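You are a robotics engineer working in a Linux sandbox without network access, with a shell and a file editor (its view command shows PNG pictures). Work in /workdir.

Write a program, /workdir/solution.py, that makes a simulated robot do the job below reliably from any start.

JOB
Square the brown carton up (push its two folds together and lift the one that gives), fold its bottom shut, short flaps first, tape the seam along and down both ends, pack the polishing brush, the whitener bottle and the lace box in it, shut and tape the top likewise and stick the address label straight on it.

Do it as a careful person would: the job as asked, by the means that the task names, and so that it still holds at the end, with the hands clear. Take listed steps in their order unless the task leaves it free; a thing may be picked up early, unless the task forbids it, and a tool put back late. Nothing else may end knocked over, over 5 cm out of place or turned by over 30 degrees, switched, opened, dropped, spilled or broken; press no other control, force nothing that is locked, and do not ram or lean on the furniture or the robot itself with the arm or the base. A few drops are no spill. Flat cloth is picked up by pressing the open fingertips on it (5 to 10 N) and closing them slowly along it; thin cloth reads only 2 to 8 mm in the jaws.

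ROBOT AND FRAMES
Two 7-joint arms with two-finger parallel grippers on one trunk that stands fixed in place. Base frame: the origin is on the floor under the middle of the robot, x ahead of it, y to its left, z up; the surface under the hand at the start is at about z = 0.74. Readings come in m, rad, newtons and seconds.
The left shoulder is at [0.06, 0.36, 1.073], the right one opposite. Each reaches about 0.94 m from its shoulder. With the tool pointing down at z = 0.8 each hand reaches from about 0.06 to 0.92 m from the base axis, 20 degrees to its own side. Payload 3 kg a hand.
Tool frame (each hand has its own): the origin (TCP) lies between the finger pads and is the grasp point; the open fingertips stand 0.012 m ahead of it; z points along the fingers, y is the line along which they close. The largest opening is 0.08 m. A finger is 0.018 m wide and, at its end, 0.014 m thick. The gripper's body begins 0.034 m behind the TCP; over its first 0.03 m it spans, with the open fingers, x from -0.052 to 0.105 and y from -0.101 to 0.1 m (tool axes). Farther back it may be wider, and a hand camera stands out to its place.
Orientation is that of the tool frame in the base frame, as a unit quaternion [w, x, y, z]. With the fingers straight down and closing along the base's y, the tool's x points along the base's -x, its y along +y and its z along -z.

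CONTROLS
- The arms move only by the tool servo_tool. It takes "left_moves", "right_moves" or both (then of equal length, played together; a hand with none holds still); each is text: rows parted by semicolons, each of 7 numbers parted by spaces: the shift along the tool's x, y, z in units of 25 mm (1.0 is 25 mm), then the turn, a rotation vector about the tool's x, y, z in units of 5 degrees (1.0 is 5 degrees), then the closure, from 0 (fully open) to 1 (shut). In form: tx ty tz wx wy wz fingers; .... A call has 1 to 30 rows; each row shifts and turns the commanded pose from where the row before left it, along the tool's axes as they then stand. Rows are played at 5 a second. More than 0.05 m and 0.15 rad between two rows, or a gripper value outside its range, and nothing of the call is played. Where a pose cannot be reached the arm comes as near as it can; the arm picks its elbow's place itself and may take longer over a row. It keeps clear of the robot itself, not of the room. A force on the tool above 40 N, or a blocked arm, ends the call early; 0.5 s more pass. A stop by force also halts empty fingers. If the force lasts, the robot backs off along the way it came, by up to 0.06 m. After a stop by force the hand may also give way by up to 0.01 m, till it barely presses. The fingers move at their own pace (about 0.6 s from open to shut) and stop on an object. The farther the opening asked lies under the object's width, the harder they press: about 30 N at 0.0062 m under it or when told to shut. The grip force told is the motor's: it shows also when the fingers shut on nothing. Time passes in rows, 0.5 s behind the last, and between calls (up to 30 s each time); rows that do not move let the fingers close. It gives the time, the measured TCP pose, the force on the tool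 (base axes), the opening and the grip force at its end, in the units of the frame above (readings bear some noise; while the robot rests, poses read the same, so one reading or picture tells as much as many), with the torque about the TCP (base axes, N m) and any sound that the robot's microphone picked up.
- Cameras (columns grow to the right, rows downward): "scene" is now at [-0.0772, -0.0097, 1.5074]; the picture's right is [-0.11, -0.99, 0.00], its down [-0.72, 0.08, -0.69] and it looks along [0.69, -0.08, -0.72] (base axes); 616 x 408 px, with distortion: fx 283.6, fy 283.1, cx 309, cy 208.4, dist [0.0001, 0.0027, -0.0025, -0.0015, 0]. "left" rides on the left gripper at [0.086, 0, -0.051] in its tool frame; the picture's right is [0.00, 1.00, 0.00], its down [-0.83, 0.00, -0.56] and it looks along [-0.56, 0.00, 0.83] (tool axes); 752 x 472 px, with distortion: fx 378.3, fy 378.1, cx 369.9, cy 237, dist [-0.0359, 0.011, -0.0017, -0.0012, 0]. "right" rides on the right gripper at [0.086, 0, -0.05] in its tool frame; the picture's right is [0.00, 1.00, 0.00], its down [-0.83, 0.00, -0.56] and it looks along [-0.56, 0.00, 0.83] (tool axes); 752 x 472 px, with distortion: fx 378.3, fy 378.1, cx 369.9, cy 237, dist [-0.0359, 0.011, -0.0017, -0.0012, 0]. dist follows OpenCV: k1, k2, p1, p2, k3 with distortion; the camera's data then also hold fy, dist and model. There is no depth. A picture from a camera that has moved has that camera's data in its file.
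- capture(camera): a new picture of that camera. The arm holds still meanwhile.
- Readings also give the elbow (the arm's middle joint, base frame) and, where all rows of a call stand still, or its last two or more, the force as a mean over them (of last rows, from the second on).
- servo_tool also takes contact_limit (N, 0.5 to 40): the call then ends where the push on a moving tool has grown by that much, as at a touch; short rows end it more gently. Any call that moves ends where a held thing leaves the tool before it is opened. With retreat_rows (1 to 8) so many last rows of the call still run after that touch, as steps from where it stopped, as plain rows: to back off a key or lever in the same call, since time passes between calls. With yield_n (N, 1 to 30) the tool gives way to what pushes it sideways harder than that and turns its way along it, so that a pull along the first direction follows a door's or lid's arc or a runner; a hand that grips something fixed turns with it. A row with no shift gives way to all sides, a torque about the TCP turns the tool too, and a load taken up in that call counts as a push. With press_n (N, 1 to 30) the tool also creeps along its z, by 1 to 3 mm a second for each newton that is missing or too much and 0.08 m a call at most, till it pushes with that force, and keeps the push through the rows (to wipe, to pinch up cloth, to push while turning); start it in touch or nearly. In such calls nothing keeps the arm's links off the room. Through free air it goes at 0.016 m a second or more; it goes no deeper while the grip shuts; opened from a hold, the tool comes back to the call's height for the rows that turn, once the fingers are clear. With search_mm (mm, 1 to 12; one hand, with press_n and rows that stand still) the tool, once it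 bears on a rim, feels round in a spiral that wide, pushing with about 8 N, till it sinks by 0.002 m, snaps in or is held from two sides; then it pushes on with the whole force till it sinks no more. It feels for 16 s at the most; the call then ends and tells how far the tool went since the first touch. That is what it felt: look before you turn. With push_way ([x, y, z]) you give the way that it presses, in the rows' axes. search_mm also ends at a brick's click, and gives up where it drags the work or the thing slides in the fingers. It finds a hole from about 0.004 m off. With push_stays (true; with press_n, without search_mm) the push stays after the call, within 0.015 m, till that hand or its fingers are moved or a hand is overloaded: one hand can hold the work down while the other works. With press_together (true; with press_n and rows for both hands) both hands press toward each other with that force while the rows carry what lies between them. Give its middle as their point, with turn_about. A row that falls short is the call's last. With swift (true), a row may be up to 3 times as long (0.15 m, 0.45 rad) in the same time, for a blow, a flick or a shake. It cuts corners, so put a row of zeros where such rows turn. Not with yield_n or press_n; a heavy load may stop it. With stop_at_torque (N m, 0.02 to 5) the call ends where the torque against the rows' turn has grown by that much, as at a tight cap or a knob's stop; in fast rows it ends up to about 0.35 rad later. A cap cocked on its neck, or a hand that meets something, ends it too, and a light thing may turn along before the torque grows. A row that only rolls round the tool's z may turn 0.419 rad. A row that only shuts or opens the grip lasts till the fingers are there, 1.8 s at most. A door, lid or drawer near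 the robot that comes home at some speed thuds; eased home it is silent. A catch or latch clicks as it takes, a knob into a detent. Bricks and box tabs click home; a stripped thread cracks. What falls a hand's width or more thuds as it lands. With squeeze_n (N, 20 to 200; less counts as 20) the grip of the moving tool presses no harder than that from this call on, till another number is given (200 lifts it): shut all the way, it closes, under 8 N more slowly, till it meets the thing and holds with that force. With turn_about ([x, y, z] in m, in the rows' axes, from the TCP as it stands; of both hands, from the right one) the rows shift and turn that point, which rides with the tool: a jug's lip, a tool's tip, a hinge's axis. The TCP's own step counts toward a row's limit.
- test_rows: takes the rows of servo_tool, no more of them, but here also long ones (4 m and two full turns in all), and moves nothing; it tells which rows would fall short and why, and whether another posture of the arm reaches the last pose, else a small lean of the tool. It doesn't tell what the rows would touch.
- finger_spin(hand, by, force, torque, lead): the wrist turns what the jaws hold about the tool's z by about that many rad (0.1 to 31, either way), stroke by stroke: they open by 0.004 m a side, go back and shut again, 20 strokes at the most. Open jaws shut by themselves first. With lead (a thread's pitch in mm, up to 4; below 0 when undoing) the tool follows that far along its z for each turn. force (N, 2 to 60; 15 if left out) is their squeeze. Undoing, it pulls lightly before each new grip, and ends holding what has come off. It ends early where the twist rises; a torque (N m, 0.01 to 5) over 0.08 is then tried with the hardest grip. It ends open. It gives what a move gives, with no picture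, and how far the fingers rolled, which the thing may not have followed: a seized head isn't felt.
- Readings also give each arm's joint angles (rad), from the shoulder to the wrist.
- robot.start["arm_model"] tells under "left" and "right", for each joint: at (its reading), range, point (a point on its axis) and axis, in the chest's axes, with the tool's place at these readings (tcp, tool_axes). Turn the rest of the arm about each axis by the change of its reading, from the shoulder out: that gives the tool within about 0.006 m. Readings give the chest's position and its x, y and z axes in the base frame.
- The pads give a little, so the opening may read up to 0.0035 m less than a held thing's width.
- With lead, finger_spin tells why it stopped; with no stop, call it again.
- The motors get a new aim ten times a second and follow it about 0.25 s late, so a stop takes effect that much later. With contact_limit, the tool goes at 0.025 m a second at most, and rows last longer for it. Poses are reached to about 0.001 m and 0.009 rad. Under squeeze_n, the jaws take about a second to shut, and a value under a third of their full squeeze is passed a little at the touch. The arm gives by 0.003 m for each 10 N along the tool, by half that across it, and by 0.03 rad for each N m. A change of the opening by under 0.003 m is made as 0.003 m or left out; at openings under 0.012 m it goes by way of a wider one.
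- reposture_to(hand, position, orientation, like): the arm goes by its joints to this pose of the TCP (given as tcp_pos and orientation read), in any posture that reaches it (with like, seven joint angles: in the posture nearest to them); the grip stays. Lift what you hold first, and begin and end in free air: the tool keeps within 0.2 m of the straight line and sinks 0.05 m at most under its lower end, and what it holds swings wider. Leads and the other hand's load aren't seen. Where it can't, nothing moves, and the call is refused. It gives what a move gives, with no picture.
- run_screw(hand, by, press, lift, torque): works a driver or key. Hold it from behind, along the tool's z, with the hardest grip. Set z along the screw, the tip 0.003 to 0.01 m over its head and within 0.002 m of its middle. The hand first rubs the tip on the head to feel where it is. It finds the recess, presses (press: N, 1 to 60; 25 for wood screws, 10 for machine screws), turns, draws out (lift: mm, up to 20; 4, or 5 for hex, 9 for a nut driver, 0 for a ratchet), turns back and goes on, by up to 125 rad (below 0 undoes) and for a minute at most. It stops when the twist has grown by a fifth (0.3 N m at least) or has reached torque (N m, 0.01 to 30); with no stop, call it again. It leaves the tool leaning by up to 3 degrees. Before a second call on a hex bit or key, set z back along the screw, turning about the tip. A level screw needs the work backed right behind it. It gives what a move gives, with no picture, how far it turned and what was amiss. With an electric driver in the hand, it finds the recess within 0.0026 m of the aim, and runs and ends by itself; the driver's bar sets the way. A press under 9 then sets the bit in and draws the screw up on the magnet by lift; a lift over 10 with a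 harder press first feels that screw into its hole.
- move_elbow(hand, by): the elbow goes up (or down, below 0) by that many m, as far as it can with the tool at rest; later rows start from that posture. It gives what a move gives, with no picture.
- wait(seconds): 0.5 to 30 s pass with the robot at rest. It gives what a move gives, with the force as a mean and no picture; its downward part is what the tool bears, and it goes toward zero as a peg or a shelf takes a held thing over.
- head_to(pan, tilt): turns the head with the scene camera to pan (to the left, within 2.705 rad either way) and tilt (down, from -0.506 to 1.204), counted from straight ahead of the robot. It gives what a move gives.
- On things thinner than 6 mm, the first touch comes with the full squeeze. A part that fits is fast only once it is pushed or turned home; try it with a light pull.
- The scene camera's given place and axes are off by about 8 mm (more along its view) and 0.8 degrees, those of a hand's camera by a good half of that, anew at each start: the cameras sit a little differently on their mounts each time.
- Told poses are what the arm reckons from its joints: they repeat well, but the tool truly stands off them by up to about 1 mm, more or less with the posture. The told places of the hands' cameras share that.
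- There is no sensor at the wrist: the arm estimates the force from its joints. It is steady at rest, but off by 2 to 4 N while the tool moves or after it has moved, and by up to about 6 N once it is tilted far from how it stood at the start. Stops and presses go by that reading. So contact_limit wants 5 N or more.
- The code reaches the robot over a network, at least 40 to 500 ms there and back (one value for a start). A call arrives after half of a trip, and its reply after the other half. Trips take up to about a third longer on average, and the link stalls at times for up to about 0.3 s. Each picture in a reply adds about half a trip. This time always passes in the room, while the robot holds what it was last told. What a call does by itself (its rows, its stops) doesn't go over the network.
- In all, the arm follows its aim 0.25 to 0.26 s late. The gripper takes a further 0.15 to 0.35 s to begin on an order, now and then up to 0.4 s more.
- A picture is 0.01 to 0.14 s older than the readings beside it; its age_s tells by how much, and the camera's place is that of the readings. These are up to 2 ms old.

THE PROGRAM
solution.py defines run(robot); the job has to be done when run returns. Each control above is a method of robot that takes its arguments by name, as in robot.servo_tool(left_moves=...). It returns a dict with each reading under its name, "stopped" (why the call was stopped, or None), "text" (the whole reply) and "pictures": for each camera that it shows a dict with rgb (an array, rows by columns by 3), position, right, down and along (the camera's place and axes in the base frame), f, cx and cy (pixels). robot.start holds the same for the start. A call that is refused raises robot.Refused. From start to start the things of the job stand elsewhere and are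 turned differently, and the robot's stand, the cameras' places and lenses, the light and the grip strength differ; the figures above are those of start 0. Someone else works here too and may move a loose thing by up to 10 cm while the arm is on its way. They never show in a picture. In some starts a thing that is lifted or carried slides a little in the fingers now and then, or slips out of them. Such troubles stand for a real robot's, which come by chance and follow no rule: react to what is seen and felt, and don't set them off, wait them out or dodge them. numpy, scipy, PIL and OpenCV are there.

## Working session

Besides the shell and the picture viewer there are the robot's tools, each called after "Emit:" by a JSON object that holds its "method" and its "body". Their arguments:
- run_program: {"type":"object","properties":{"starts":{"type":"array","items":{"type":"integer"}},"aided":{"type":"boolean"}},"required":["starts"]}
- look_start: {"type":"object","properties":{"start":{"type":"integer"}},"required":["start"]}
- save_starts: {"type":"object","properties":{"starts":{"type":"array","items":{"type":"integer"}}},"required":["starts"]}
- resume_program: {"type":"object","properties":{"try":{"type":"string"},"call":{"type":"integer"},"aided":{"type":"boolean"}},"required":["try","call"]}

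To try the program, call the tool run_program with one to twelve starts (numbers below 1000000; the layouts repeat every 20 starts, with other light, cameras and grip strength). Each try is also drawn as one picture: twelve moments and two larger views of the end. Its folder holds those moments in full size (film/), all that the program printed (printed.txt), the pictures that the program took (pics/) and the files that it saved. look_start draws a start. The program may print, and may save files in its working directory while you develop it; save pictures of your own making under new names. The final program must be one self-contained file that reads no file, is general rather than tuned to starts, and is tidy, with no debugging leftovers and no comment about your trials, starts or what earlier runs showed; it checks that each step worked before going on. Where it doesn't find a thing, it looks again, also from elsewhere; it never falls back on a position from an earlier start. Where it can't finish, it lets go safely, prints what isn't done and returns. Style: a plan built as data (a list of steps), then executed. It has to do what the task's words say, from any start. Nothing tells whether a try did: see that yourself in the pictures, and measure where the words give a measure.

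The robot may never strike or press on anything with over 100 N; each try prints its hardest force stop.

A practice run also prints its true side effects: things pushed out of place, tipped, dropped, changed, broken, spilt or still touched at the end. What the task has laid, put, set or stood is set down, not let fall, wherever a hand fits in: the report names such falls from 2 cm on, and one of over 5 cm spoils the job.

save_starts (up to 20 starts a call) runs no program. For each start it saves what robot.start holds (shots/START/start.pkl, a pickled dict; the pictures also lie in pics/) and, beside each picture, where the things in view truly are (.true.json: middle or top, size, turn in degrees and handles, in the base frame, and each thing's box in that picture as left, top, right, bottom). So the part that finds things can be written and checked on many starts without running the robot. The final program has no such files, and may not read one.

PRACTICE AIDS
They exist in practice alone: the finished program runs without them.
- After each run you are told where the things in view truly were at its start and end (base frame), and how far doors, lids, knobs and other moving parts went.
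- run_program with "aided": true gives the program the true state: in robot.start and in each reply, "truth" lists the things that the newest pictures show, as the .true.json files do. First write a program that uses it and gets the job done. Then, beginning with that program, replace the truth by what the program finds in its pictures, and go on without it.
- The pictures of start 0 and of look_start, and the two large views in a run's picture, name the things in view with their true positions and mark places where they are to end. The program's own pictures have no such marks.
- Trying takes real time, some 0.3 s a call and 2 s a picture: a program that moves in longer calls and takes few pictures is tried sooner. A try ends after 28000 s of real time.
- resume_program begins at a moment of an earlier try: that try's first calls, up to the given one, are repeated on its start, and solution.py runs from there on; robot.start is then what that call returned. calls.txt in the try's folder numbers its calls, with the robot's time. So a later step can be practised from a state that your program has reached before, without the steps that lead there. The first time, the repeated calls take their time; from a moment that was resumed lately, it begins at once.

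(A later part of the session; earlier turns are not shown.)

```bash
cd /workdir && cat parts/50_ways*
```

```text
# ---------------------------------------------------------------- ways to set the carton up

def shut_tips(point, normal, R):
    """The pose in which the shut fingertips touch a surface at a point."""
    own = np.abs(normal @ R)
    return placed(point + normal * (0.009 * own[0] + 0.014 * own[1]), R, TIP * Z, 0.0)


def with_hover(poses, height, gap=None):
    """The poses, begun and ended from above."""
    return [shifted(poses[0], height * Z, gap), *poses, shifted(poses[-1], height * Z, gap)]


def glide(first, last, steps):
    """Cartons evenly spaced from after the first up to the last."""
    return [first.with_numbers(first.numbers() + (last.numbers() - first.numbers()) * k / steps)
            for k in range(1, steps + 1)]


def dragging_ways(path):
    """The spread fingertips press on the flat carton and draw it along."""
    ways = []
    for yaw, (along, across) in itertools.product(range(0, 360, 45), ((0, 0), (0.06, 0), (-0.06, 0), (0, -0.06))):
        poses = [placed(c.middle + along * c.along + across * c.across + (TABLE + 0.008) * Z,
                        tool_axes(-Z, heading(c.yaw + yaw)), TIP * Z, OPEN) for c in path]
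        ways.append(Way(with_hover(poses, 0.08), cost=2 * math.hypot(along, across)))
    return ways


def opening_ways(carton, hand):
    """The fingertips' edges push the two folds together; the right one follows its fold up and back."""
    outward, lean = (-carton.along, 6) if hand == "left" else (carton.along, 8)
    R = tool_axes(leaning(outward, lean), -carton.along)
    poses = []
    for k, shear in enumerate((2, 2, 5, 8, 14, 21, 30, 40, 50, 60, 70, 80, 89, 75, 60, 45, 35, 25, 25)):
        squeeze = np.interp(k, (0, 1, 3, 6, 17, 18), (-0.012, 0.007, 0.0055, 0.001, 0.001, -0.011))
        fold = np.interp(shear, (2, 90), (0, 0.02)) - (LENGTH + WIDTH) / 2
        if hand == "left":
            stop = max(CARD * sin(shear), (CARD - 0.0612 * cos(shear)) / sin(shear) + 0.0368)
            along, up = fold - stop + squeeze, np.interp(k, (6, 9), (0.003, 0.006))
        else:
            along, up = fold + LENGTH + WIDTH * cos(shear) - squeeze, 0.003 + WIDTH * sin(shear)
        edge = vec(-0.009 if hand == "left" else 0.009, 0, TIP)
        poses.append(placed(carton.middle + along * carton.along + (TABLE + up) * Z, R, edge, 0.0))
    return [Way(with_hover(poses, 0.11))]


def standing_ways(carton, goal):
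    """One finger hooks under the upper layer's near flap; the hand tips the tube up, pinches it and sets it down."""
    span = HEIGHT + 2 * FLAP
    pivot = carton.middle + carton.across * span / 2 + TABLE * Z
    lip = -carton.across * span + (CARD + WIDTH * sin(carton.shear)) * Z
    drag = goal.at(0, WIDTH * sin(goal.shear) / 2, FLAP) - (pivot + turn(-carton.along, 90) @ lip)
    ways = []
    for camera, pitch, skew, along in itertools.product((1, -1), (40, 50), (-15, 0, 30), (0, 0.05)):
        def hold(angle, gap, by=0.0 * Z):
            R = tool_axes(leaning(-carton.across, 90 - max(angle, pitch)), -camera * carton.along) @ turn(Y, skew)
            point = pivot + turn(-carton.along, angle) @ lip + along * carton.along + by
            return placed(point, R, vec(0, -camera * gap / 2, -0.013 + 0.0002 * abs(skew)), gap)

        poses = [hold(0, 0.05, by) for by in (0.1 * Z - 0.05 * carton.across, -0.01 * Z - 0.035 * carton.across, -0.01 * Z)]
        poses += [hold(angle, 0.05) for angle in (0, 10, 20, 28, 35)]
        poses += [hold(35, gap) for gap in (0.04, 0.03, 0.02, 0.01, 0)]
        poses += [hold(35 + 55 * k, 0, k * (drag + 0.008 * Z)) for k in np.linspace(0, 1, 7)[1:]]
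        poses += [hold(90, 0, drag)]
        poses += [poses[-1]._replace(gap=0.04), shifted(poses[-1], 0.08 * Z, 0.04)]
        ways.append(Way(poses, cost=0.01 * (pitch - 40) + 0.003 * abs(skew) + 2 * along))
    return ways


def pinching_ways(path, hand):
    """The hand pinches a short flap of the standing carton and goes along with it through a path."""
    lifts = [0] + [0.003] * (len(path) - 2) + [0]
    off_corner = np.interp(path[0].shear, (20, 50), (0.045, 0))
    ways = []
    for end, camera, (lean, height) in itertools.product((1, -1), (1, -1), ((0, 0.06), (16, 0.071))):
        poses = []
        for carton, lift in zip(path, lifts):
            run = heading(carton.yaw + carton.shear)
            point = carton.at(end * LENGTH / 2, 0, height + lift) + end * (cross(run, Z) * CARD / 2 - run * off_corner)
            poses.append(Pose(point, tool_axes(leaning(-camera * run, lean), camera * run), 0.0))
        poses = [poses[0]._replace(gap=0.04), *poses, poses[-1]._replace(gap=0.04)]
        ways.append(Way(with_hover(poses, 0.07), end if hand == "left" else -end, 0.015 * lean))
    return ways


def caging_ways(path, hand):
    """The open fingers straddle a corner of a carton whose flaps are folded, and go along with it through a path."""
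    ways = []
    for (end, side), (lean, camera) in itertools.product(itertools.product((1, -1), repeat=2), ((0, 1), (20, 1), (0, -1))):
        poses = []
        for carton, off in ((path[0], 0.016), *((carton, -0.002) for carton in path), (path[-1], 0.016)):
            out = unit(end * carton.along + side * carton.across)
            point = carton.at(end * (LENGTH / 2 + CARD), side * (WIDTH / 2 + CARD), -0.02) + (off - 0.035) * out
            poses.append(placed(point, tool_axes(leaning(out, lean), camera * out), vec(-0.009 * camera, 0, TIP), 0.07))
        if camera > 0 or path[0].shut:
            ways.append(Way(with_hover(poses, 0.08), (end + 2 * side) * (1 if hand == "left" else -1)))
    return ways


# ---------------------------------------------------------------- ways to pick things up

Grip = namedtuple("Grip", "point axes width")
ROLLER, ROLLER_RADIUS = vec(0.142, -0.0495, TABLE + 0.03), 0.012
GRIPS = {
    BOX: [Grip(vec(0.006 * camera, 0, TABLE + 0.021), tool_axes(-Z, camera * X), 0.048) for camera in (1, -1)],
    BRUSH: [Grip(vec(-0.014 * camera, 0, TABLE + 0.029), tool_axes(-Z, camera * X), 0.042) for camera in (1, -1)],
    BOTTLE: [Grip((TABLE + 0.068) * Z, tool_axes(leaning(heading(a), 20), heading(a)), 0.028) for a in range(0, 360, 30)],
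    FALLEN: [Grip(FALLEN_CAP + x * X, tool_axes(leaning(X, lean), camera * X), width)
             for x, lean, camera, width in ((0.002, 42, -1, 0.028), (0.002, 18, 1, 0.028), (-0.034, 0, 1, 0.04), (-0.034, 0, -1, 0.04))],
    GUN: [Grip(vec(x, -0.017, ROLLER[2]), tool_axes(leaning(-X, tilt), camera * X), 0.022)
          for x, tilt, camera in ((-0.034, 25, 1), (-0.032, 14, -1))],
}
BULKS = {
    BOX: [(x, 0, 0.015, 0.03) for x in (-0.02, 0.02)],
    BRUSH: [(x, 0, 0.019, 0.03) for x in (-0.04, 0, 0.04)],
    BOTTLE: [(0, 0, 0.025, 0.03)],
    FALLEN: [(-0.012, 0, 0.021, 0.03)],
    GUN: [*((0.036 + 0.028 * cos(a), 0.01 + 0.028 * sin(a), 0.03, 0.031) for a in range(0, 360, 60)),
          *((*ROLLER[:2], z, 0.013) for z in (0.015, 0.045)), (0.105, -0.028, 0.03, 0.026),
          *((x, -0.017, 0.03, 0.018) for x in (-0.08, -0.11, -0.138))],
}


def load_of(name, grip):
    """Balls that cover a thing, in the axes of the tool that holds it."""
    balls = np.array(BULKS[name])
    return (balls[:, :3] + TABLE * Z - grip.point) @ grip.axes, balls[:, 3]


def stood_up(grip):
    """A grip on the fallen bottle, as a grip on the standing one."""
    tip = turn(Y, -90)
    return Grip(tip @ (grip.point - FALLEN_CAP) + (TABLE + 0.0635) * Z, tip @ grip.axes, grip.width)


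def fetching_ways(pose, grips):
    """The hand comes down on a thing that stands at a pose."""
    holds = [Pose(posed(grip.point, pose), turn(Z, pose[2]) @ grip.axes, min(grip.width + 0.036, 0.072)) for grip in grips]
    return [Way([shifted(hold, 0.11 * Z), hold], note=grip) for hold, grip in zip(holds, grips)]


def gazing_ways(target, slant):
    """The hand's camera looks down on a point of the table."""
    return [Way([placed(vec(*target[:2], TABLE) - 0.42 * leaning(heading(a), slant),
                        tool_axes(leaning(heading(a), slant - 28), heading(a)), CAMERA, OPEN)]) for a in FULL_TURN]


def sliding_ways(top, by):
    """The shut fingers press on a thing's top and slide it along."""
    return [Way(with_hover([placed(point, tool_axes(-Z, heading(yaw)), TIP * Z, 0.0) for point in (top, top + by)], 0.08))
            for yaw in FULL_TURN]


# ---------------------------------------------------------------- ways to shut and tape it

HANDOVER, RESUME = 6, 9
TOP_GIVE, WALL_PUSH = 0.006, 6.5


def short_flap_ways(carton, hand):
    """The open hand's inner finger folds a short flap in and down, then creases it against its wall."""
    line = [(-0.025, 0.125), (-0.025, 0.065), (-0.01, 0.065), (0.015, 0.055), (0.03, 0.04), (0.04, 0.02), (0.042, 0),
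            (0.042, -0.038), (0.026, -0.038), (0.042, -0.038), (0.042, 0.02), (0.03, 0.125)]
    ways = []
    for end in (1, -1):
        out = end * carton.along
        for side in (1, -1):
            R = tool_axes(-Z, side * carton.across * cos(20) + out * sin(20))
            inner = vec(0, -0.047 * np.sign(R[:, 1] @ out), TIP)
            poses = [placed(carton.at(end * (LENGTH / 2 - d), 0, z - 0.003), R, inner, OPEN) for d, z in line]
            ways.append(Way(poses, end if hand == "left" else -end))
    return ways


def long_flap_ways(carton, hand):
    """The shut fingers push a long flap over from outside, press it and lift off."""
    line = [(0, 0.125, 0.03), (0, 0.066, 0.03), (0, 0.066, 0.004), (15, 0.066, 0), (35, 0.06, 0), (60, 0.052, 0),
            (78, 0.045, 0), (92, 0.042, 0), (50, 0.052, 0.004), (25, 0.08, 0.02), (0, 0.125, 0.03)]
    ways = []
    for side in (1, -1):
        out = side * carton.across
        holds = [(tool_axes(leaning(out, lean), turn(Z, yaw) @ out), 0.004 * abs(lean - 20) + 0.003 * abs(yaw))
                 for lean in (0, 15, 30, 45) for yaw in (-30, 0, 30)]
        for end in (1, -1):
            for skew in (0, 30, 60):
                towards = end * carton.along * cos(skew) + out * sin(skew)
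                holds.append((tool_axes(leaning(towards, 24), towards), 0.15))
        for R, cost in holds:
            poses = []
            for angle, radius, off in line:
                normal = out * cos(angle) + Z * sin(angle)
                point = carton.at(0, side * WIDTH / 2, 0) + radius * (Z * cos(angle) - out * sin(angle))
                poses.append(shut_tips(point + normal * (CARD + off), normal, R))
            ways.append(Way(poses, side if hand == "left" else -side, cost))
    return ways


def tape_ways(carton, grip):
    """The gun's roller runs up one end wall, along the seam and down the other end wall, clearing the corners."""
    end, r = LENGTH / 2 + CARD, ROLLER_RADIUS
    wall, top = end + r - 0.012, r - TOP_GIVE
    ways = []
    for way in (1, -1):
        travel = way * carton.along
        for first, last, cost in ((-10, 66, 0), (3, 62, 0.1)):
            line = [(-end - 0.05, 0.04, first), (-end - 0.03, -0.058, first), (-wall, -0.058, first),
                    (-wall, r + 0.012, first), (-end + 0.008, top, first / 2), (-end + 0.004, top, first / 2),
                    (-0.06, top, 8), (-0.02, top, 16), (0.02, top, 24), (0.06, top - 0.001, 33),
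                    (end - 0.003, top - 0.001, 48), (end + 0.028, r, 50), (end + 0.028, -0.014, last),
                    (wall, -0.014, last), (wall, 0, last), (wall, -0.056, last),
                    (end + 0.035, -0.055, last), (end + 0.07, 0.06, 35)]
            poses = []
            for along, up, lean in line:
                x, y = leaning(travel, lean), leaning(travel, 90 + lean)
                axes = np.column_stack([x, y, cross(x, y)])
                roller = carton.at(way * along, 0, CARD + up)
                poses.append(Pose(roller + axes @ (grip.point - ROLLER), axes @ grip.axes, 0.0))
            ways.append(Way(poses, way, cost, grip))
    return ways


def holding_ways(carton, way):
    """At the seam's far end each fingertip takes a long flap down, closing in as the flap does."""
    ways = []
    for yaw, lean, camera in itertools.product((0, 12, -12, 24, -24), (0, 25, 45), (1, -1)):
        towards = way * heading(carton.yaw + yaw)
        R = tool_axes(leaning(towards, lean), camera * towards)
        ways.append(Way([placed(carton.at(way * (0.1 - 0.04 * abs(sin(yaw))), 0, up), R,
                                vec(camera * 0.009 * bool(lean), 0, TIP), gap)
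                         for up, gap in ((0.09, OPEN), (0.052, OPEN), (0.025, 0.063), (CARD, 0.058))], cost=0.005 * abs(yaw)))
    return ways


def steadying_ways(carton, way):
    """The shut fingers press on the top, behind the gun or beside its track."""
    ways = []
    for along, across in ((-0.05, 0), (-0.1, 0), (-0.1, 0.06), (-0.1, -0.06), (-0.04, 0.06), (0.03, -0.072)):
        for azimuth, (lean, camera) in itertools.product(range(0, 360, 45), ((20, 0), (20, 90), (45, 180))):
            R = tool_axes(leaning(heading(azimuth), lean), heading(azimuth + camera))
            pose = shut_tips(carton.at(way * along, way * across, CARD), Z, R)
            ways.append(Way([shifted(pose, up * Z) for up in (0.05, 0.015, 0)], cost=abs(along) + 5 * abs(across)))
    return ways


def inspecting_ways(carton, way):
    """The hand's camera looks at one end of the seam and the wall below it."""
    ways = []
    for yaw, slant, camera in itertools.product((0, 25, -25), (48, 36, 24), (1, -1)):
        out = way * heading(carton.yaw + yaw)
        eye = carton.at(way * 0.09, 0, 0) - 0.28 * leaning(out, slant)
        pose = placed(eye, tool_axes(leaning(out, slant - 30 * camera), camera * out), CAMERA, OPEN)
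        ways.append(Way([pose], cost=0.004 * abs(yaw) + 0.015 * (48 - slant)))
    return ways


def turning_line(carton, out):
    """Points on the axis that the carton is rolled about, beside one wall, with the roll that goes with each."""
    half = np.abs(carton.frame()[1].T @ out) @ (LENGTH / 2, WIDTH / 2, 0) + CARD
    before, after, clamp = RIM[BOTTOM_UP] - 0.072, TABLE + 0.075, -0.005
    line = [(0.035, before + 0.12, 0), (0.016, before, 0), (clamp, before, 0), (clamp, before + 0.03, 0)]
    line += [(clamp, 0.99, roll) for roll in range(0, 181, 30)]
    line += [(clamp, after + 0.02, 180), (clamp, after - 0.001, 180), (0.016, after, 180), (0.04, after + 0.1, 180)]
    return [(carton.middle + (half + off) * out + z * Z, roll) for off, z, roll in line]


def rolling_ways(carton, out):
    """The spread fingertips lie nearly flat on a wall, where alone they have a hold, and roll the carton over."""
    ways = []
    for sense, level in itertools.product((1, -1), (30, 90, 150)):
        poses = []
        for point, roll in turning_line(carton, out):
            lean = np.interp(roll, (level - 30, level + 30), (11, -11))
            R = turn(out, sense * roll) @ tool_axes(leaning(out, 90 - lean), -Z)
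            poses.append(placed(point + 0.009 * abs(sin(lean)) * out, R, TIP * Z, 0.05))
        ways.append(Way(poses))
    return ways


def backing_ways(carton, out):
    """The edge of the shut fingertips is the pivot on the opposite wall."""
    ways = []
    for (lean, camera), swivel in itertools.product(((42, -1), (26, -1), (26, 1)), (0, 35, -35, 65, -65)):
        R = turn(out, swivel) @ tool_axes(leaning(out, 90 - lean), camera * Z)
        ways.append(Way([placed(point - 0.006 * Z, R, vec(0.009 * camera, 0, TIP), 0.0)
                         for point, _ in turning_line(carton, out)], cost=0.002 * abs(swivel)))
    return ways


# ---------------------------------------------------------------- ways to pack it

ENTRY = [(0, 0.012, 0.259, 10, 0), (0, 0.012, 0.142, 10, 0), (0, 0.028, 0.138, 10, 0), (0.006, 0.027, 0.104, 5, 5)]
STOWAGE = {
    BOX: (-1, -1, [*ENTRY, (0.028, 0.0265, 0.064, 0, 18), (0.028, 0.0265, 0.047, 0, 18), (0.02, 0.0265, 0.04, 0, 11),
                   (0.02, 0.0265, 0.0315, 0, 11)]),
    BRUSH: (1, 1, [*ENTRY, (0.033, 0.0265, 0.064, 0, 18), (0.033, 0.0265, 0.049, 0, 18), (0.021, 0.0265, 0.043, 0, 11),
                   (0.021, 0.0265, 0.036, 0, 11)]),
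    BOTTLE: (-1, 1, [(0, 0.052, 0.294, -20, 0), (0, 0.052, 0.159, -20, 0), (0, 0.041, 0.149, -20, 0),
                     (0.022, 0.042, 0.124, -20, 7), (0.023, 0.045, 0.088, -20, 7), (0.018, 0.045, 0.083, -20, 0),
                     (0.018, 0.045, 0.073, -20, 0)]),
}


def stowing_ways(carton, name):
    """The hand barely fits the carton, so first one side of it and then the other passes the flaps' edges.

    The things end close together in the middle, where the short flaps do not sweep.
    """
    end, side, line = STOWAGE[name]
    poses = []
    for along, across, height, pitch, roll in line:
        R = turn(-end * carton.across, roll) @ tool_axes(leaning(side * carton.across, pitch), -side * carton.across)
        poses.append(Pose(carton.at(end * along, side * across, TABLE + height - RIM[UPRIGHT]), R, 0.0))
    return [Way(poses + [shifted(poses[-1], up * Z, GRIPS[name][0].width + 0.016) for up in (0.04, 0.19)])]


# ---------------------------------------------------------------- ways to label it

LABEL_LENGTH, LABEL_TAB = 0.114, 0.03
LABEL_LOAD = (np.array([(x, 0, z) for x in (-0.02, 0.02) for z in (0.04, 0.09)]), np.full(4, 0.025))


def by_the_tab(root, ahead, pitch, camera, gap):
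    """The pose in which the fingers have the label's tab between them, with the tab's root at a point."""
    return placed(root, tool_axes(leaning(-ahead, 90 - pitch), camera * cross(Z, ahead)), (TIP + 0.016) * Z, gap)


def peeling_ways(pose, camera):
    """The fingers take the tab that overhangs the feeder and draw it up and forward."""
    ahead = heading(pose[2])
    root = posed(vec(LABEL_TAB - LABEL_LENGTH / 2, 0, TABLE + 0.075), pose)
    line = [(-0.04, 0.08, 0.04), (-0.035, -0.006, 0.04), (0, -0.006, 0.04), (0, 0, 0.02), (0, 0, 0), (0.036, 0.073, 0),
            (0.036, 0.16, 0)]
    return [Way([by_the_tab(root + far * ahead + up * Z, ahead, 42, camera, gap) for far, up, gap in line])]


def laying_ways(carton, camera):
    """The hanging label's far end goes down first and the rest bends after it; then the fingers slide off the tab."""
    ways = []
    for way in (1, -1):
        ahead, end = way * carton.along, carton.at(way * LABEL_LENGTH / 2, -0.041, CARD + 0.002)
        line = [(40, 49, 0.06), (40, 49, 0.002), (43, 40, 0), (47, 30, 0), (52, 20, 0), (58, 11, 0)]
        poses = [by_the_tab(end + up * Z - (LABEL_LENGTH - LABEL_TAB) * leaning(-ahead, 90 - slope), ahead, pitch, camera, 0.0)
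                 for pitch, slope, up in line]
        poses += [shifted(poses[-1], up * Z - back * poses[-1].R[:, 2], 0.012) for up, back in ((0, 0), (0.002, 0.025), (0.06, 0.04))]
        ways.append(Way(poses))
    return ways


def dabbing_ways(carton, pose):
    """The shut fingers press the label down along its middle and at its corners. A stroke would drag the carton."""
    spots = [(x, 0) for x in (0, -0.023, -0.046, 0.023, 0.046)] + [(x, y) for x in (0.046, -0.046) for y in (0.022, -0.022)]
    ways = []
    for yaw, lean in itertools.product(range(0, 360, 90), (0, 25)):
        R = tool_axes(leaning(heading(pose[2] + yaw), lean), heading(pose[2] + yaw))
        poses = [shut_tips(posed(vec(x, y, RIM[carton.stance] + CARD), pose), Z, R) for x, y in spots]
        ways.append(Way(with_hover(poses, 0.07), cost=0.01 * lean))
    return ways
```

```bash
cd /workdir && cat parts/70_steps* parts/71_handle* parts/72_square*
```

```text
# ---------------------------------------------------------------- the steps

def find_things(bench):
    """Finds the loose things with the head's camera, turning the head where one is missing."""
    seen = {}
    for pan, tilt in ((0, 0), (0.3, 0), (-0.3, 0), (0, 0.25), (0, -0.25)):
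        bench.aim_head(pan, tilt)
        view = bench.view()
        if not seen:
            bench.note_room(view)
        for name in (*GOODS, LABEL, GUN):
            if not seen.get(name):
                seen[name] = bench.sight(view, name, seen=0.5)
        if all(seen.values()):
            if pan or tilt:
                bench.aim_head()
            bench.things = {name: s.pose for name, s in seen.items()}
            return seen
    raise Trouble("not found: " + ", ".join(name for name in seen if not seen[name]))


def survey(bench):
    """Finds everything, and sets the three cameras right against each other on the loose things."""
    hands = bench.hands
    bench.note_room(View(bench.robot.start["pictures"]["scene"], bench.mounts["scene"], hands.all_balls()))
    hands.park(bench.blocks())
    seen = {name: [s] for name, s in find_things(bench).items()}
    for hand, names in (("left", (*GOODS, LABEL)), ("right", (GUN,))):
        places = np.array([bench.things[name][:2] for name in names])
        target = vec(*(places.min(0) + places.max(0)) / 2, TABLE + 0.04)
        poses = bench.take_up(bench.choose({hand: looking_ways(target, OPEN)}))[hand]
        for part in (poses[:1], poses[1:4], poses[4:]):
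            hands.move(hand, *part, swing=0.145, hold=1)
            view = bench.view(hand)
            for name in names:
                seen[name] += filter(None, [bench.sight(view, name, bench.things[name])])
    hands.park(bench.blocks())
    view = bench.view()
    for name, first in list(bench.things.items()):
        again = bench.sight(view, name, first, seen=0.5)
        if len(seen[name]) < 3 or not again or math.dist(again.pose[:2], first[:2]) > 0.008:
            del seen[name]
            continue
        seen[name] = [s._replace(pose=vec(*s.pose[:2], first[2] + wrap(s.pose[2] - first[2], SYMMETRY[name])))
                      for s in seen[name] + [again]]
    if GUN not in seen or len(seen) < 3:
        raise Trouble("too few things were seen from all sides")
    poses = calibrate(seen, bench.mounts)
    bench.things = {name: poses[name] if name in poses else getattr(bench.sight(view, name, seen=0.5), "pose", pose)
                    for name, pose in bench.things.items()}
    bench.note_room(view)
    bench.fixed.append(other_work(view, bench.edge, max(pose[1] for pose in bench.things.values())))
    between_y = (bench.things[LABEL][1] + bench.things[GUN][1]) / 2
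    guesses = [Carton(LYING, bench.edge + 0.2, between_y, yaw, 2) for yaw in range(-135, -44, 3)]
    bench.carton, score = bench.fit_carton(view, guesses, 0.16)
    if score < 0.7:
        raise Trouble("the flat carton is not to be seen")
    bench.maybe = [bench.carton]


def take(bench, hand, name, pickings, squeeze):
    """Picks a thing up from the table, after a last look at it from above."""
    hands, pose = bench.hands, bench.things[name]
    merit, choice = beside(pickings, *hands.parked_balls(OTHER[hand]))
    bench.begin((merit, choice and {hand: choice}))
    seen = bench.sight(bench.view(hand), name, pose, seen=0.3)
    if seen:
        change = vec(*(seen.pose - pose)[:2], wrap(seen.pose[2] - pose[2], SYMMETRY[name]))
        if np.linalg.norm(change[:2]) > 0.008 or abs(change[2]) > 8:
            bench.things[name] = seen.pose
            raise Trouble(f"the {name} has been moved")
        pose = pose + change * (seen.seen > 0.85)
    elif name not in bench.found_again:
        bench.lost[name] = bench.things.pop(name)
        raise Trouble(f"the {name} is not under the hand")
    grip = choice.way.note
    hold = fetching_ways(pose, [grip])[0].poses[1]
    hands.move(hand, shifted(hold, 0.055 * Z), step=0.015)
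    if hands.move(hand, hold, step=0.005, hold=1, contact_limit=10):
        raise Trouble(f"the {hand} hand met something above the {name}")
    hands.grip({hand: 0}, hold=6, squeeze_n=squeeze)
    if not (grip.width - 0.005 if bench.kind(name) is KINDS[name] else 0.025) < hands.gap(hand) < grip.width + 0.005:
        raise Trouble(f"the {hand} hand missed the {name}")
    del bench.things[name]
    bench.held[hand], hands.load[hand] = (name, grip, pose), load_of(name, grip)
    hands.shift(hand, 0.11 * Z, step=0.015)


def is_free(bench, name, spot, margin=0.0):
    covered = np.concatenate([points_of(block) for block in blocks_of(name, spot)])
    return spot[0] > bench.edge + 0.04 and clearance(covered, margin, [bench.carton.block(), *bench.blocks(name)]) > 0


def setting_plan(bench, hand, name, grip, pose, wanted):
    """The choice and the spot for setting a thing down: the wanted one, where it was taken from, or near there."""
    for spot in (wanted, pose, *(pose + far * heading(way) for far in (0.03, 0.06) for way in range(0, 360, 60))):
        if spot is pose or is_free(bench, name, spot):
            ways = [way for yaw in (FULL_TURN if name == BOTTLE else (0,)) for way in fetching_ways(spot + yaw * Z, [grip])]
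            rated = bench.choose({hand: ways}, [bench.carton.block()], each=THOROUGH, load=NO_LOAD)
            if rated[1]:
                return rated, spot
    return (0, None), None


def put_back(bench, hand, aside=None):
    """Sets what a hand holds down where it belongs, or aside from where it was taken."""
    hands = bench.hands
    name, grip, pose = bench.held[hand]
    rated, spot = setting_plan(bench, hand, name, grip, pose, bench.homes.get(name, pose) if aside is None else pose + aside)
    hover, hold = bench.take_up(rated)[hand]
    hands.alight({hand: hold._replace(gap=0)})
    hands.grip({hand: hold.gap})
    del bench.held[hand]
    bench.things[name], hands.load[hand] = spot, NO_LOAD
    hands.move(hand, hover, step=0.025)


def lift_aside(bench, hand, name, pickings, by):
    take(bench, hand, name, pickings, GENTLE)
    put_back(bench, hand, by)


def slide_aside(bench, rated):
    hands = bench.hands
    (hand, poses), = bench.begin(rated).items()
    height = hands.feel_down(hand, poses[1], 0.022, 0.01) - 0.003
    hands.move(hand, *(shifted(pose, height * Z) for pose in poses[1:3]), step=0.003, hold=1)
    hands.move(hand, poses[3])
    bench.locate()


def way_aside(bench, name, carton, suits):
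    """The move that shifts one of the goods by the shortest free way that suits, or None. The bottle is lifted, others slid."""
    pose, bulk = bench.things[name], [carton.block()]
    block, = blocks_of(name, pose)
    others = bench.blocks(name) + bulk
    needed = min(0.008, clearance(points_of(block), 0.0, others) - 0.001)
    shifts = sorted(itertools.product((0.03, 0.045, 0.06, 0.08, 0.11), FULL_TURN),
                    key=lambda shift: shift[0] * (1 + abs(sin(shift[1]))))
    for by in (far * heading(pose[2] + way) for far, way in shifts):
        swept = np.concatenate([points_of(block) + k * by for k in (0.3, 0.6, 1)])
        if clearance(swept, 0.0, others) < needed or pose[0] + by[0] < bench.edge + 0.045 or not suits(by):
            continue
        if name == BOTTLE:
            for hand in HANDS:
                grips = [choice.way.note for choice in bench.pickings(name, hand, carton, by)]
                pickings = [c for c in bench.pickings(name, hand, carton) if any(c.way.note is grip for grip in grips)]
                if pickings:
                    return partial(lift_aside, bench, hand, name, pickings, by)
        else:
            rated = bench.choose_either(sliding_ways(block.centre + block.half * Z, by), bulk=bulk, without=[name])
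            if rated[0] > 0.3:
                return partial(slide_aside, bench, rated)
    return None


def give_way(bench):
    """Moves the nearest of the goods that can be moved away from the carton. Tells whether there was one."""
    def room(name, by=0 * X):
        return bench.carton.room(blocks_of(name, bench.things[name] + by))

    for name in sorted(set(GOODS) & set(bench.things), key=room):
        move = room(name) < 0.12 and way_aside(bench, name, bench.carton, lambda by: room(name, by) > room(name) + 0.05)
        if move:
            move()
            return True
    return False


def find_again(bench, name):
    """A hand looks where the head sees something like a lost thing, where it was lost, and all round the carton."""
    looks = [(name, kinds[name]) for kinds in (KINDS, ON_ITS_SIDE) if name in kinds]
    if name in (BOTTLE, FALLEN):
        looks = [(FALLEN, KINDS[FALLEN]), (BOTTLE, KINDS[BOTTLE])]

    def best_in(view, seen):
        found = [(s.match + 0.12 * (own == FALLEN), own, kind, s.pose) for own, kind in looks
                 for s in [view and bench.sight(view, own, seen=seen, kind=kind)] if s and s.match > 0.82]
        return max(found, key=lambda one: one[0])[1:] if found else None

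    hint = best_in(bench.view(), 0.3)
    targets = [bench.lost[name], *(bench.carton.middle + 0.2 * heading(way) for way in range(0, 360, 60))]
    for _ in range(12):
        if not hint and not targets:
            return
        target = hint[2] if hint else targets.pop(0)
        hint = best_in(bench.look_down(target, 0 if name in (BOTTLE, FALLEN) else 18), 0.7)
        if hint and math.dist(hint[2][:2], target[:2]) < 0.06:
            own, kind, pose = hint
            bench.found_again[own], bench.things[own] = kind, pose
            del bench.lost[name]
            return


def need(name, bench):
    if name in bench.lost or name == BOTTLE and FALLEN in {**bench.lost, **bench.things}:
        raise Trouble(f"the {name} is not to be found")


def stand_bottle_up(bench):
    """Takes the fallen bottle by its cap and sets it down with the hand tipped. Where need be, first lays it handier."""
    def pickings(hand, grip, by=0 * X):
        return [choice for choice in bench.pickings(FALLEN, hand, bench.carton, by) if choice.way.note is grip]

    pose = bench.things[FALLEN]
    by_cap, by_body = (list(itertools.product(HANDS, grips)) for grips in (GRIPS[FALLEN][:2], GRIPS[FALLEN][2:]))
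    for hand, grip in by_cap:
        if pickings(hand, grip):
            take(bench, hand, FALLEN, pickings(hand, grip), GENTLE)
            bench.held[hand] = BOTTLE, stood_up(grip), pose
            return put_back(bench, hand)
    for far, way, yaw in itertools.product((0.02, 0.07, 0.13), range(0, 360, 60), range(0, 360, 45)):
        by = far * heading(way) + yaw * Z
        if is_free(bench, FALLEN, pose + by, 0.01) and any(pickings(hand, grip, by) for hand, grip in by_cap):
            for hand, grip in by_body:
                if pickings(hand, grip) and pickings(hand, grip, by):
                    return lift_aside(bench, hand, FALLEN, pickings(hand, grip), by)
    raise Trouble("the fallen bottle is out of reach")


def best_of(candidates, rate, patience=250):
    """The best of the first candidates: the more have been rated, the less is enough. `rate` is told the merit to beat."""
    best = (0, None)
    for tried, candidate in enumerate(itertools.islice(candidates, 3 * patience)):
        best = max(best, (rate(candidate, best[0]), candidate), key=lambda rated: rated[0])
        if best[0] > np.interp(tried, (0, patience), (0.9, 0.25)):
            break
    return best


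def slides(bench):
    """Free paths along which the flat carton can be slid, the shortest first."""
    carton, blocks = bench.carton, bench.blocks()
    outline = carton._replace(x=0, y=0, yaw=0).points()
    needed = min(0.012, carton.room(blocks) - 0.001)
    queue, met = [(0, (0, 0, 0), [])], {(0, 0, 0)}
    while queue:
        far, cell, path = heapq.heappop(queue)
        here = carton.with_numbers(carton.numbers() + np.pad(vec(0.015, 0.015, 5) * cell, (0, 5)))
        room = clearance(posed(outline, here[1:4]), 0.0, blocks)
        if room < needed or here.x < bench.edge + 0.07 or far > 0.35:
            continue
        if room > 0.012:
            yield path + [here]
        for step in itertools.product((-1, 0, 1), repeat=3):
            beyond = tuple(np.add(cell, step))
            if beyond not in met:
                met.add(beyond)
                heapq.heappush(queue, (far + 0.015 * np.linalg.norm(step), beyond, path + [here]))


def opened(flat):
    x, y, _ = flat.middle - 0.003 * flat.along
    return flat._replace(x=x, y=y, shear=22)


def standing_plan(bench, carton, each):
    """The merit, the choice and the goal for standing the lying carton up where both hands can reach it."""
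    best = (0, None, None)
    for aside, further in itertools.product((0, math.copysign(0.05, carton.y), math.copysign(0.1, carton.y)), (0, 0.05, -0.05)):
        goal = Carton(BOTTOM_UP, *(carton.middle + further * carton.across + aside * carton.along)[:2], carton.yaw, 30)
        if best[0] < 0.7 and goal.room(bench.blocks()) > 0.02 and goal.overhang(bench.edge) < -0.01:
            reach = 1.5 * bench.choose(for_both(pinching_ways, [goal, goal]), [goal.body()], each=2 * each)[0]
            if reach > best[0]:
                merit, choices = bench.choose_either(standing_ways(carton, goal), each=each)
                best = max(best, (min(merit, reach), choices, goal), key=lambda plan: plan[0])
    return best


def opening_merit(bench, flat, to_beat=0):
    if min(flat.x - 0.1, flat.x - flat.along[0] * (LENGTH + WIDTH) / 2) < bench.edge:
        return 0
    merit = bench.choose(for_both(opening_ways, flat), each=6)[0]
    return min(merit, standing_plan(bench, opened(flat), each=3)[0]) if merit > to_beat else 0


def slide_clear(bench):
    """Slides the flat carton to where the hands can open it and stand it up, moving goods aside where they hem it in."""
    hands = bench.hands

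    def rate(path, to_beat):
        merit = opening_merit(bench, path[-1], to_beat)
        return min(merit, 2 * bench.choose_either(dragging_ways(path), each=3)[0]) if merit > to_beat else 0

    for attempt in range(7):
        if bench.carton.shear > 15 or opening_merit(bench, bench.carton) > 0.45:
            return
        merit, path = best_of(slides(bench), rate, 1000)
        if merit < 0.45 and attempt < 4 and give_way(bench):
            continue
        if not path:
            break
        if len(path) == 1:
            return
        tracks = bench.begin(bench.choose_either(dragging_ways(path)))
        bench.expect(path[-1], *path[1:-1:3])
        hands.alight({h: poses[1] for h, poses in tracks.items()})
        hands.play(tracks, 2, -1, step=0.012, swing=0.05, hold=1)
        hands.play(tracks, -1)
        bench.locate()
    raise Trouble("there is no room to open the carton")


def open_carton(bench):
    hands, flat = bench.hands, bench.carton
    if flat.shear > 15:
        return
    tracks = bench.begin(bench.choose(for_both(opening_ways, flat), each=THOROUGH))
    bench.expect(opened(flat), *(opened(flat)._replace(shear=shear) for shear in (10, 15, 20, 30, 35, 40)))
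    hands.alight({h: poses[1] for h, poses in tracks.items()})
    hands.play(tracks, 2, 3, step=0.004, hold=1)
    hands.play(tracks, 3, 7, step=0.005)
    hands.play(tracks, 7, 14, step=0.012, hold=8)
    hands.play(tracks, 14, -1, step=0.012)
    hands.play(tracks, -1)
    if bench.locate().shear < 15:
        raise Trouble("the carton did not open")


def stand_up(bench):
    hands, lying = bench.hands, bench.carton
    if lying.stance != LYING:
        return
    *rated, goal = standing_plan(bench, lying, THOROUGH // 3)
    tracks = bench.begin(rated)
    bench.expect(goal, *(goal._replace(shear=shear) for shear in (18, 24, 36, 42, 50)))
    hands.play(tracks, 1, 4, step=0.02)
    hands.play(tracks, 4, 13, step=0.012, hold=3)
    check_pinch(hands, tracks)
    hands.play(tracks, 13, -2, step=0.015, hold=2)
    hands.play(tracks, -2, -1, hold=3)
    hands.play(tracks, -1)
    if bench.locate().stance == LYING:
        raise Trouble("the carton did not stand up")


def check_pinch(hands, tracks):
    for hand in tracks:
        if hands.aim[hand].gap == 0 and not 0.0012 < hands.gap(hand) < 0.007:
            raise Trouble(f"the {hand} hand missed the flap")


def carry(bench, rated, goal, hold_at=None):
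    """Takes hold of the standing carton and draws it along the chosen ways."""
    hands = bench.hands
    tracks = bench.begin(rated)
    bench.expect(goal, *(goal._replace(shear=shear) for shear in (66, 74, 82, 98, 106)))
    if hands.play(tracks, 1, 2, step=0.005, contact_limit=20):
        raise Trouble("a hand came down on the carton")
    hands.play(tracks, 2, 3, step=0.005, hold=4)
    check_pinch(hands, tracks)
    if hold_at:
        hands.play(tracks, 3, 3 + hold_at, step=0.015, swing=0.1, hold=5)
    hands.play(tracks, 3 + (hold_at or 0), -2, step=0.015, swing=0.1, hold=2)
    hands.play(tracks, -2, -1, hold=3)
    hands.play(tracks, -1)
    return bench.locate()


def places_near(bench, carton, reach, yaws):
    """Free places for the standing carton, the nearest first."""
    steps = np.arange(-reach, reach + 0.001, 0.025)
    places = [carton._replace(x=carton.x + x, y=carton.y + y, yaw=carton.yaw + yaw) for x in steps for y in steps for yaw in yaws]
    places.sort(key=lambda c: math.dist(c[1:3], carton[1:3]) + 0.001 * abs(c.yaw - carton.yaw))
    return (c for c in places if c.overhang(bench.edge) < -0.012 and c.room(bench.blocks()) > 0.02)


def true_up(bench):
    """Shears the standing carton past the square by as much as it springs back."""
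    spring = 45
    for _ in range(6):
        carton = bench.carton
        if abs(carton.shear - 90) < 2.5:
            return
        peak = 90 + math.copysign(spring, 90 - carton.shear)

        def plan(square, each):
            sheared = square._replace(shear=peak)
            path = [carton, *glide(carton, square, 5), *glide(square, sheared, 4), *glide(sheared, square, 4)]
            if min(c.room(bench.blocks()) for c in path[2:]) < 0.012 or max(c.overhang(bench.edge) for c in path) > 0.01:
                return 0, None
            return bench.choose(for_both(pinching_ways, path), bulk=[carton.body()], each=each)

        places = places_near(bench, carton._replace(shear=90), 0.1, (0, -15, 15, -30, 30))
        place = best_of(places, lambda place, to_beat: plan(place, 6)[0], 100)[1]
        if place:
            carry(bench, plan(place, THOROUGH), place, hold_at=9)
        elif not give_way(bench):
            raise Trouble("there is no room to square the carton")
    raise Trouble("the carton does not stay square")
```

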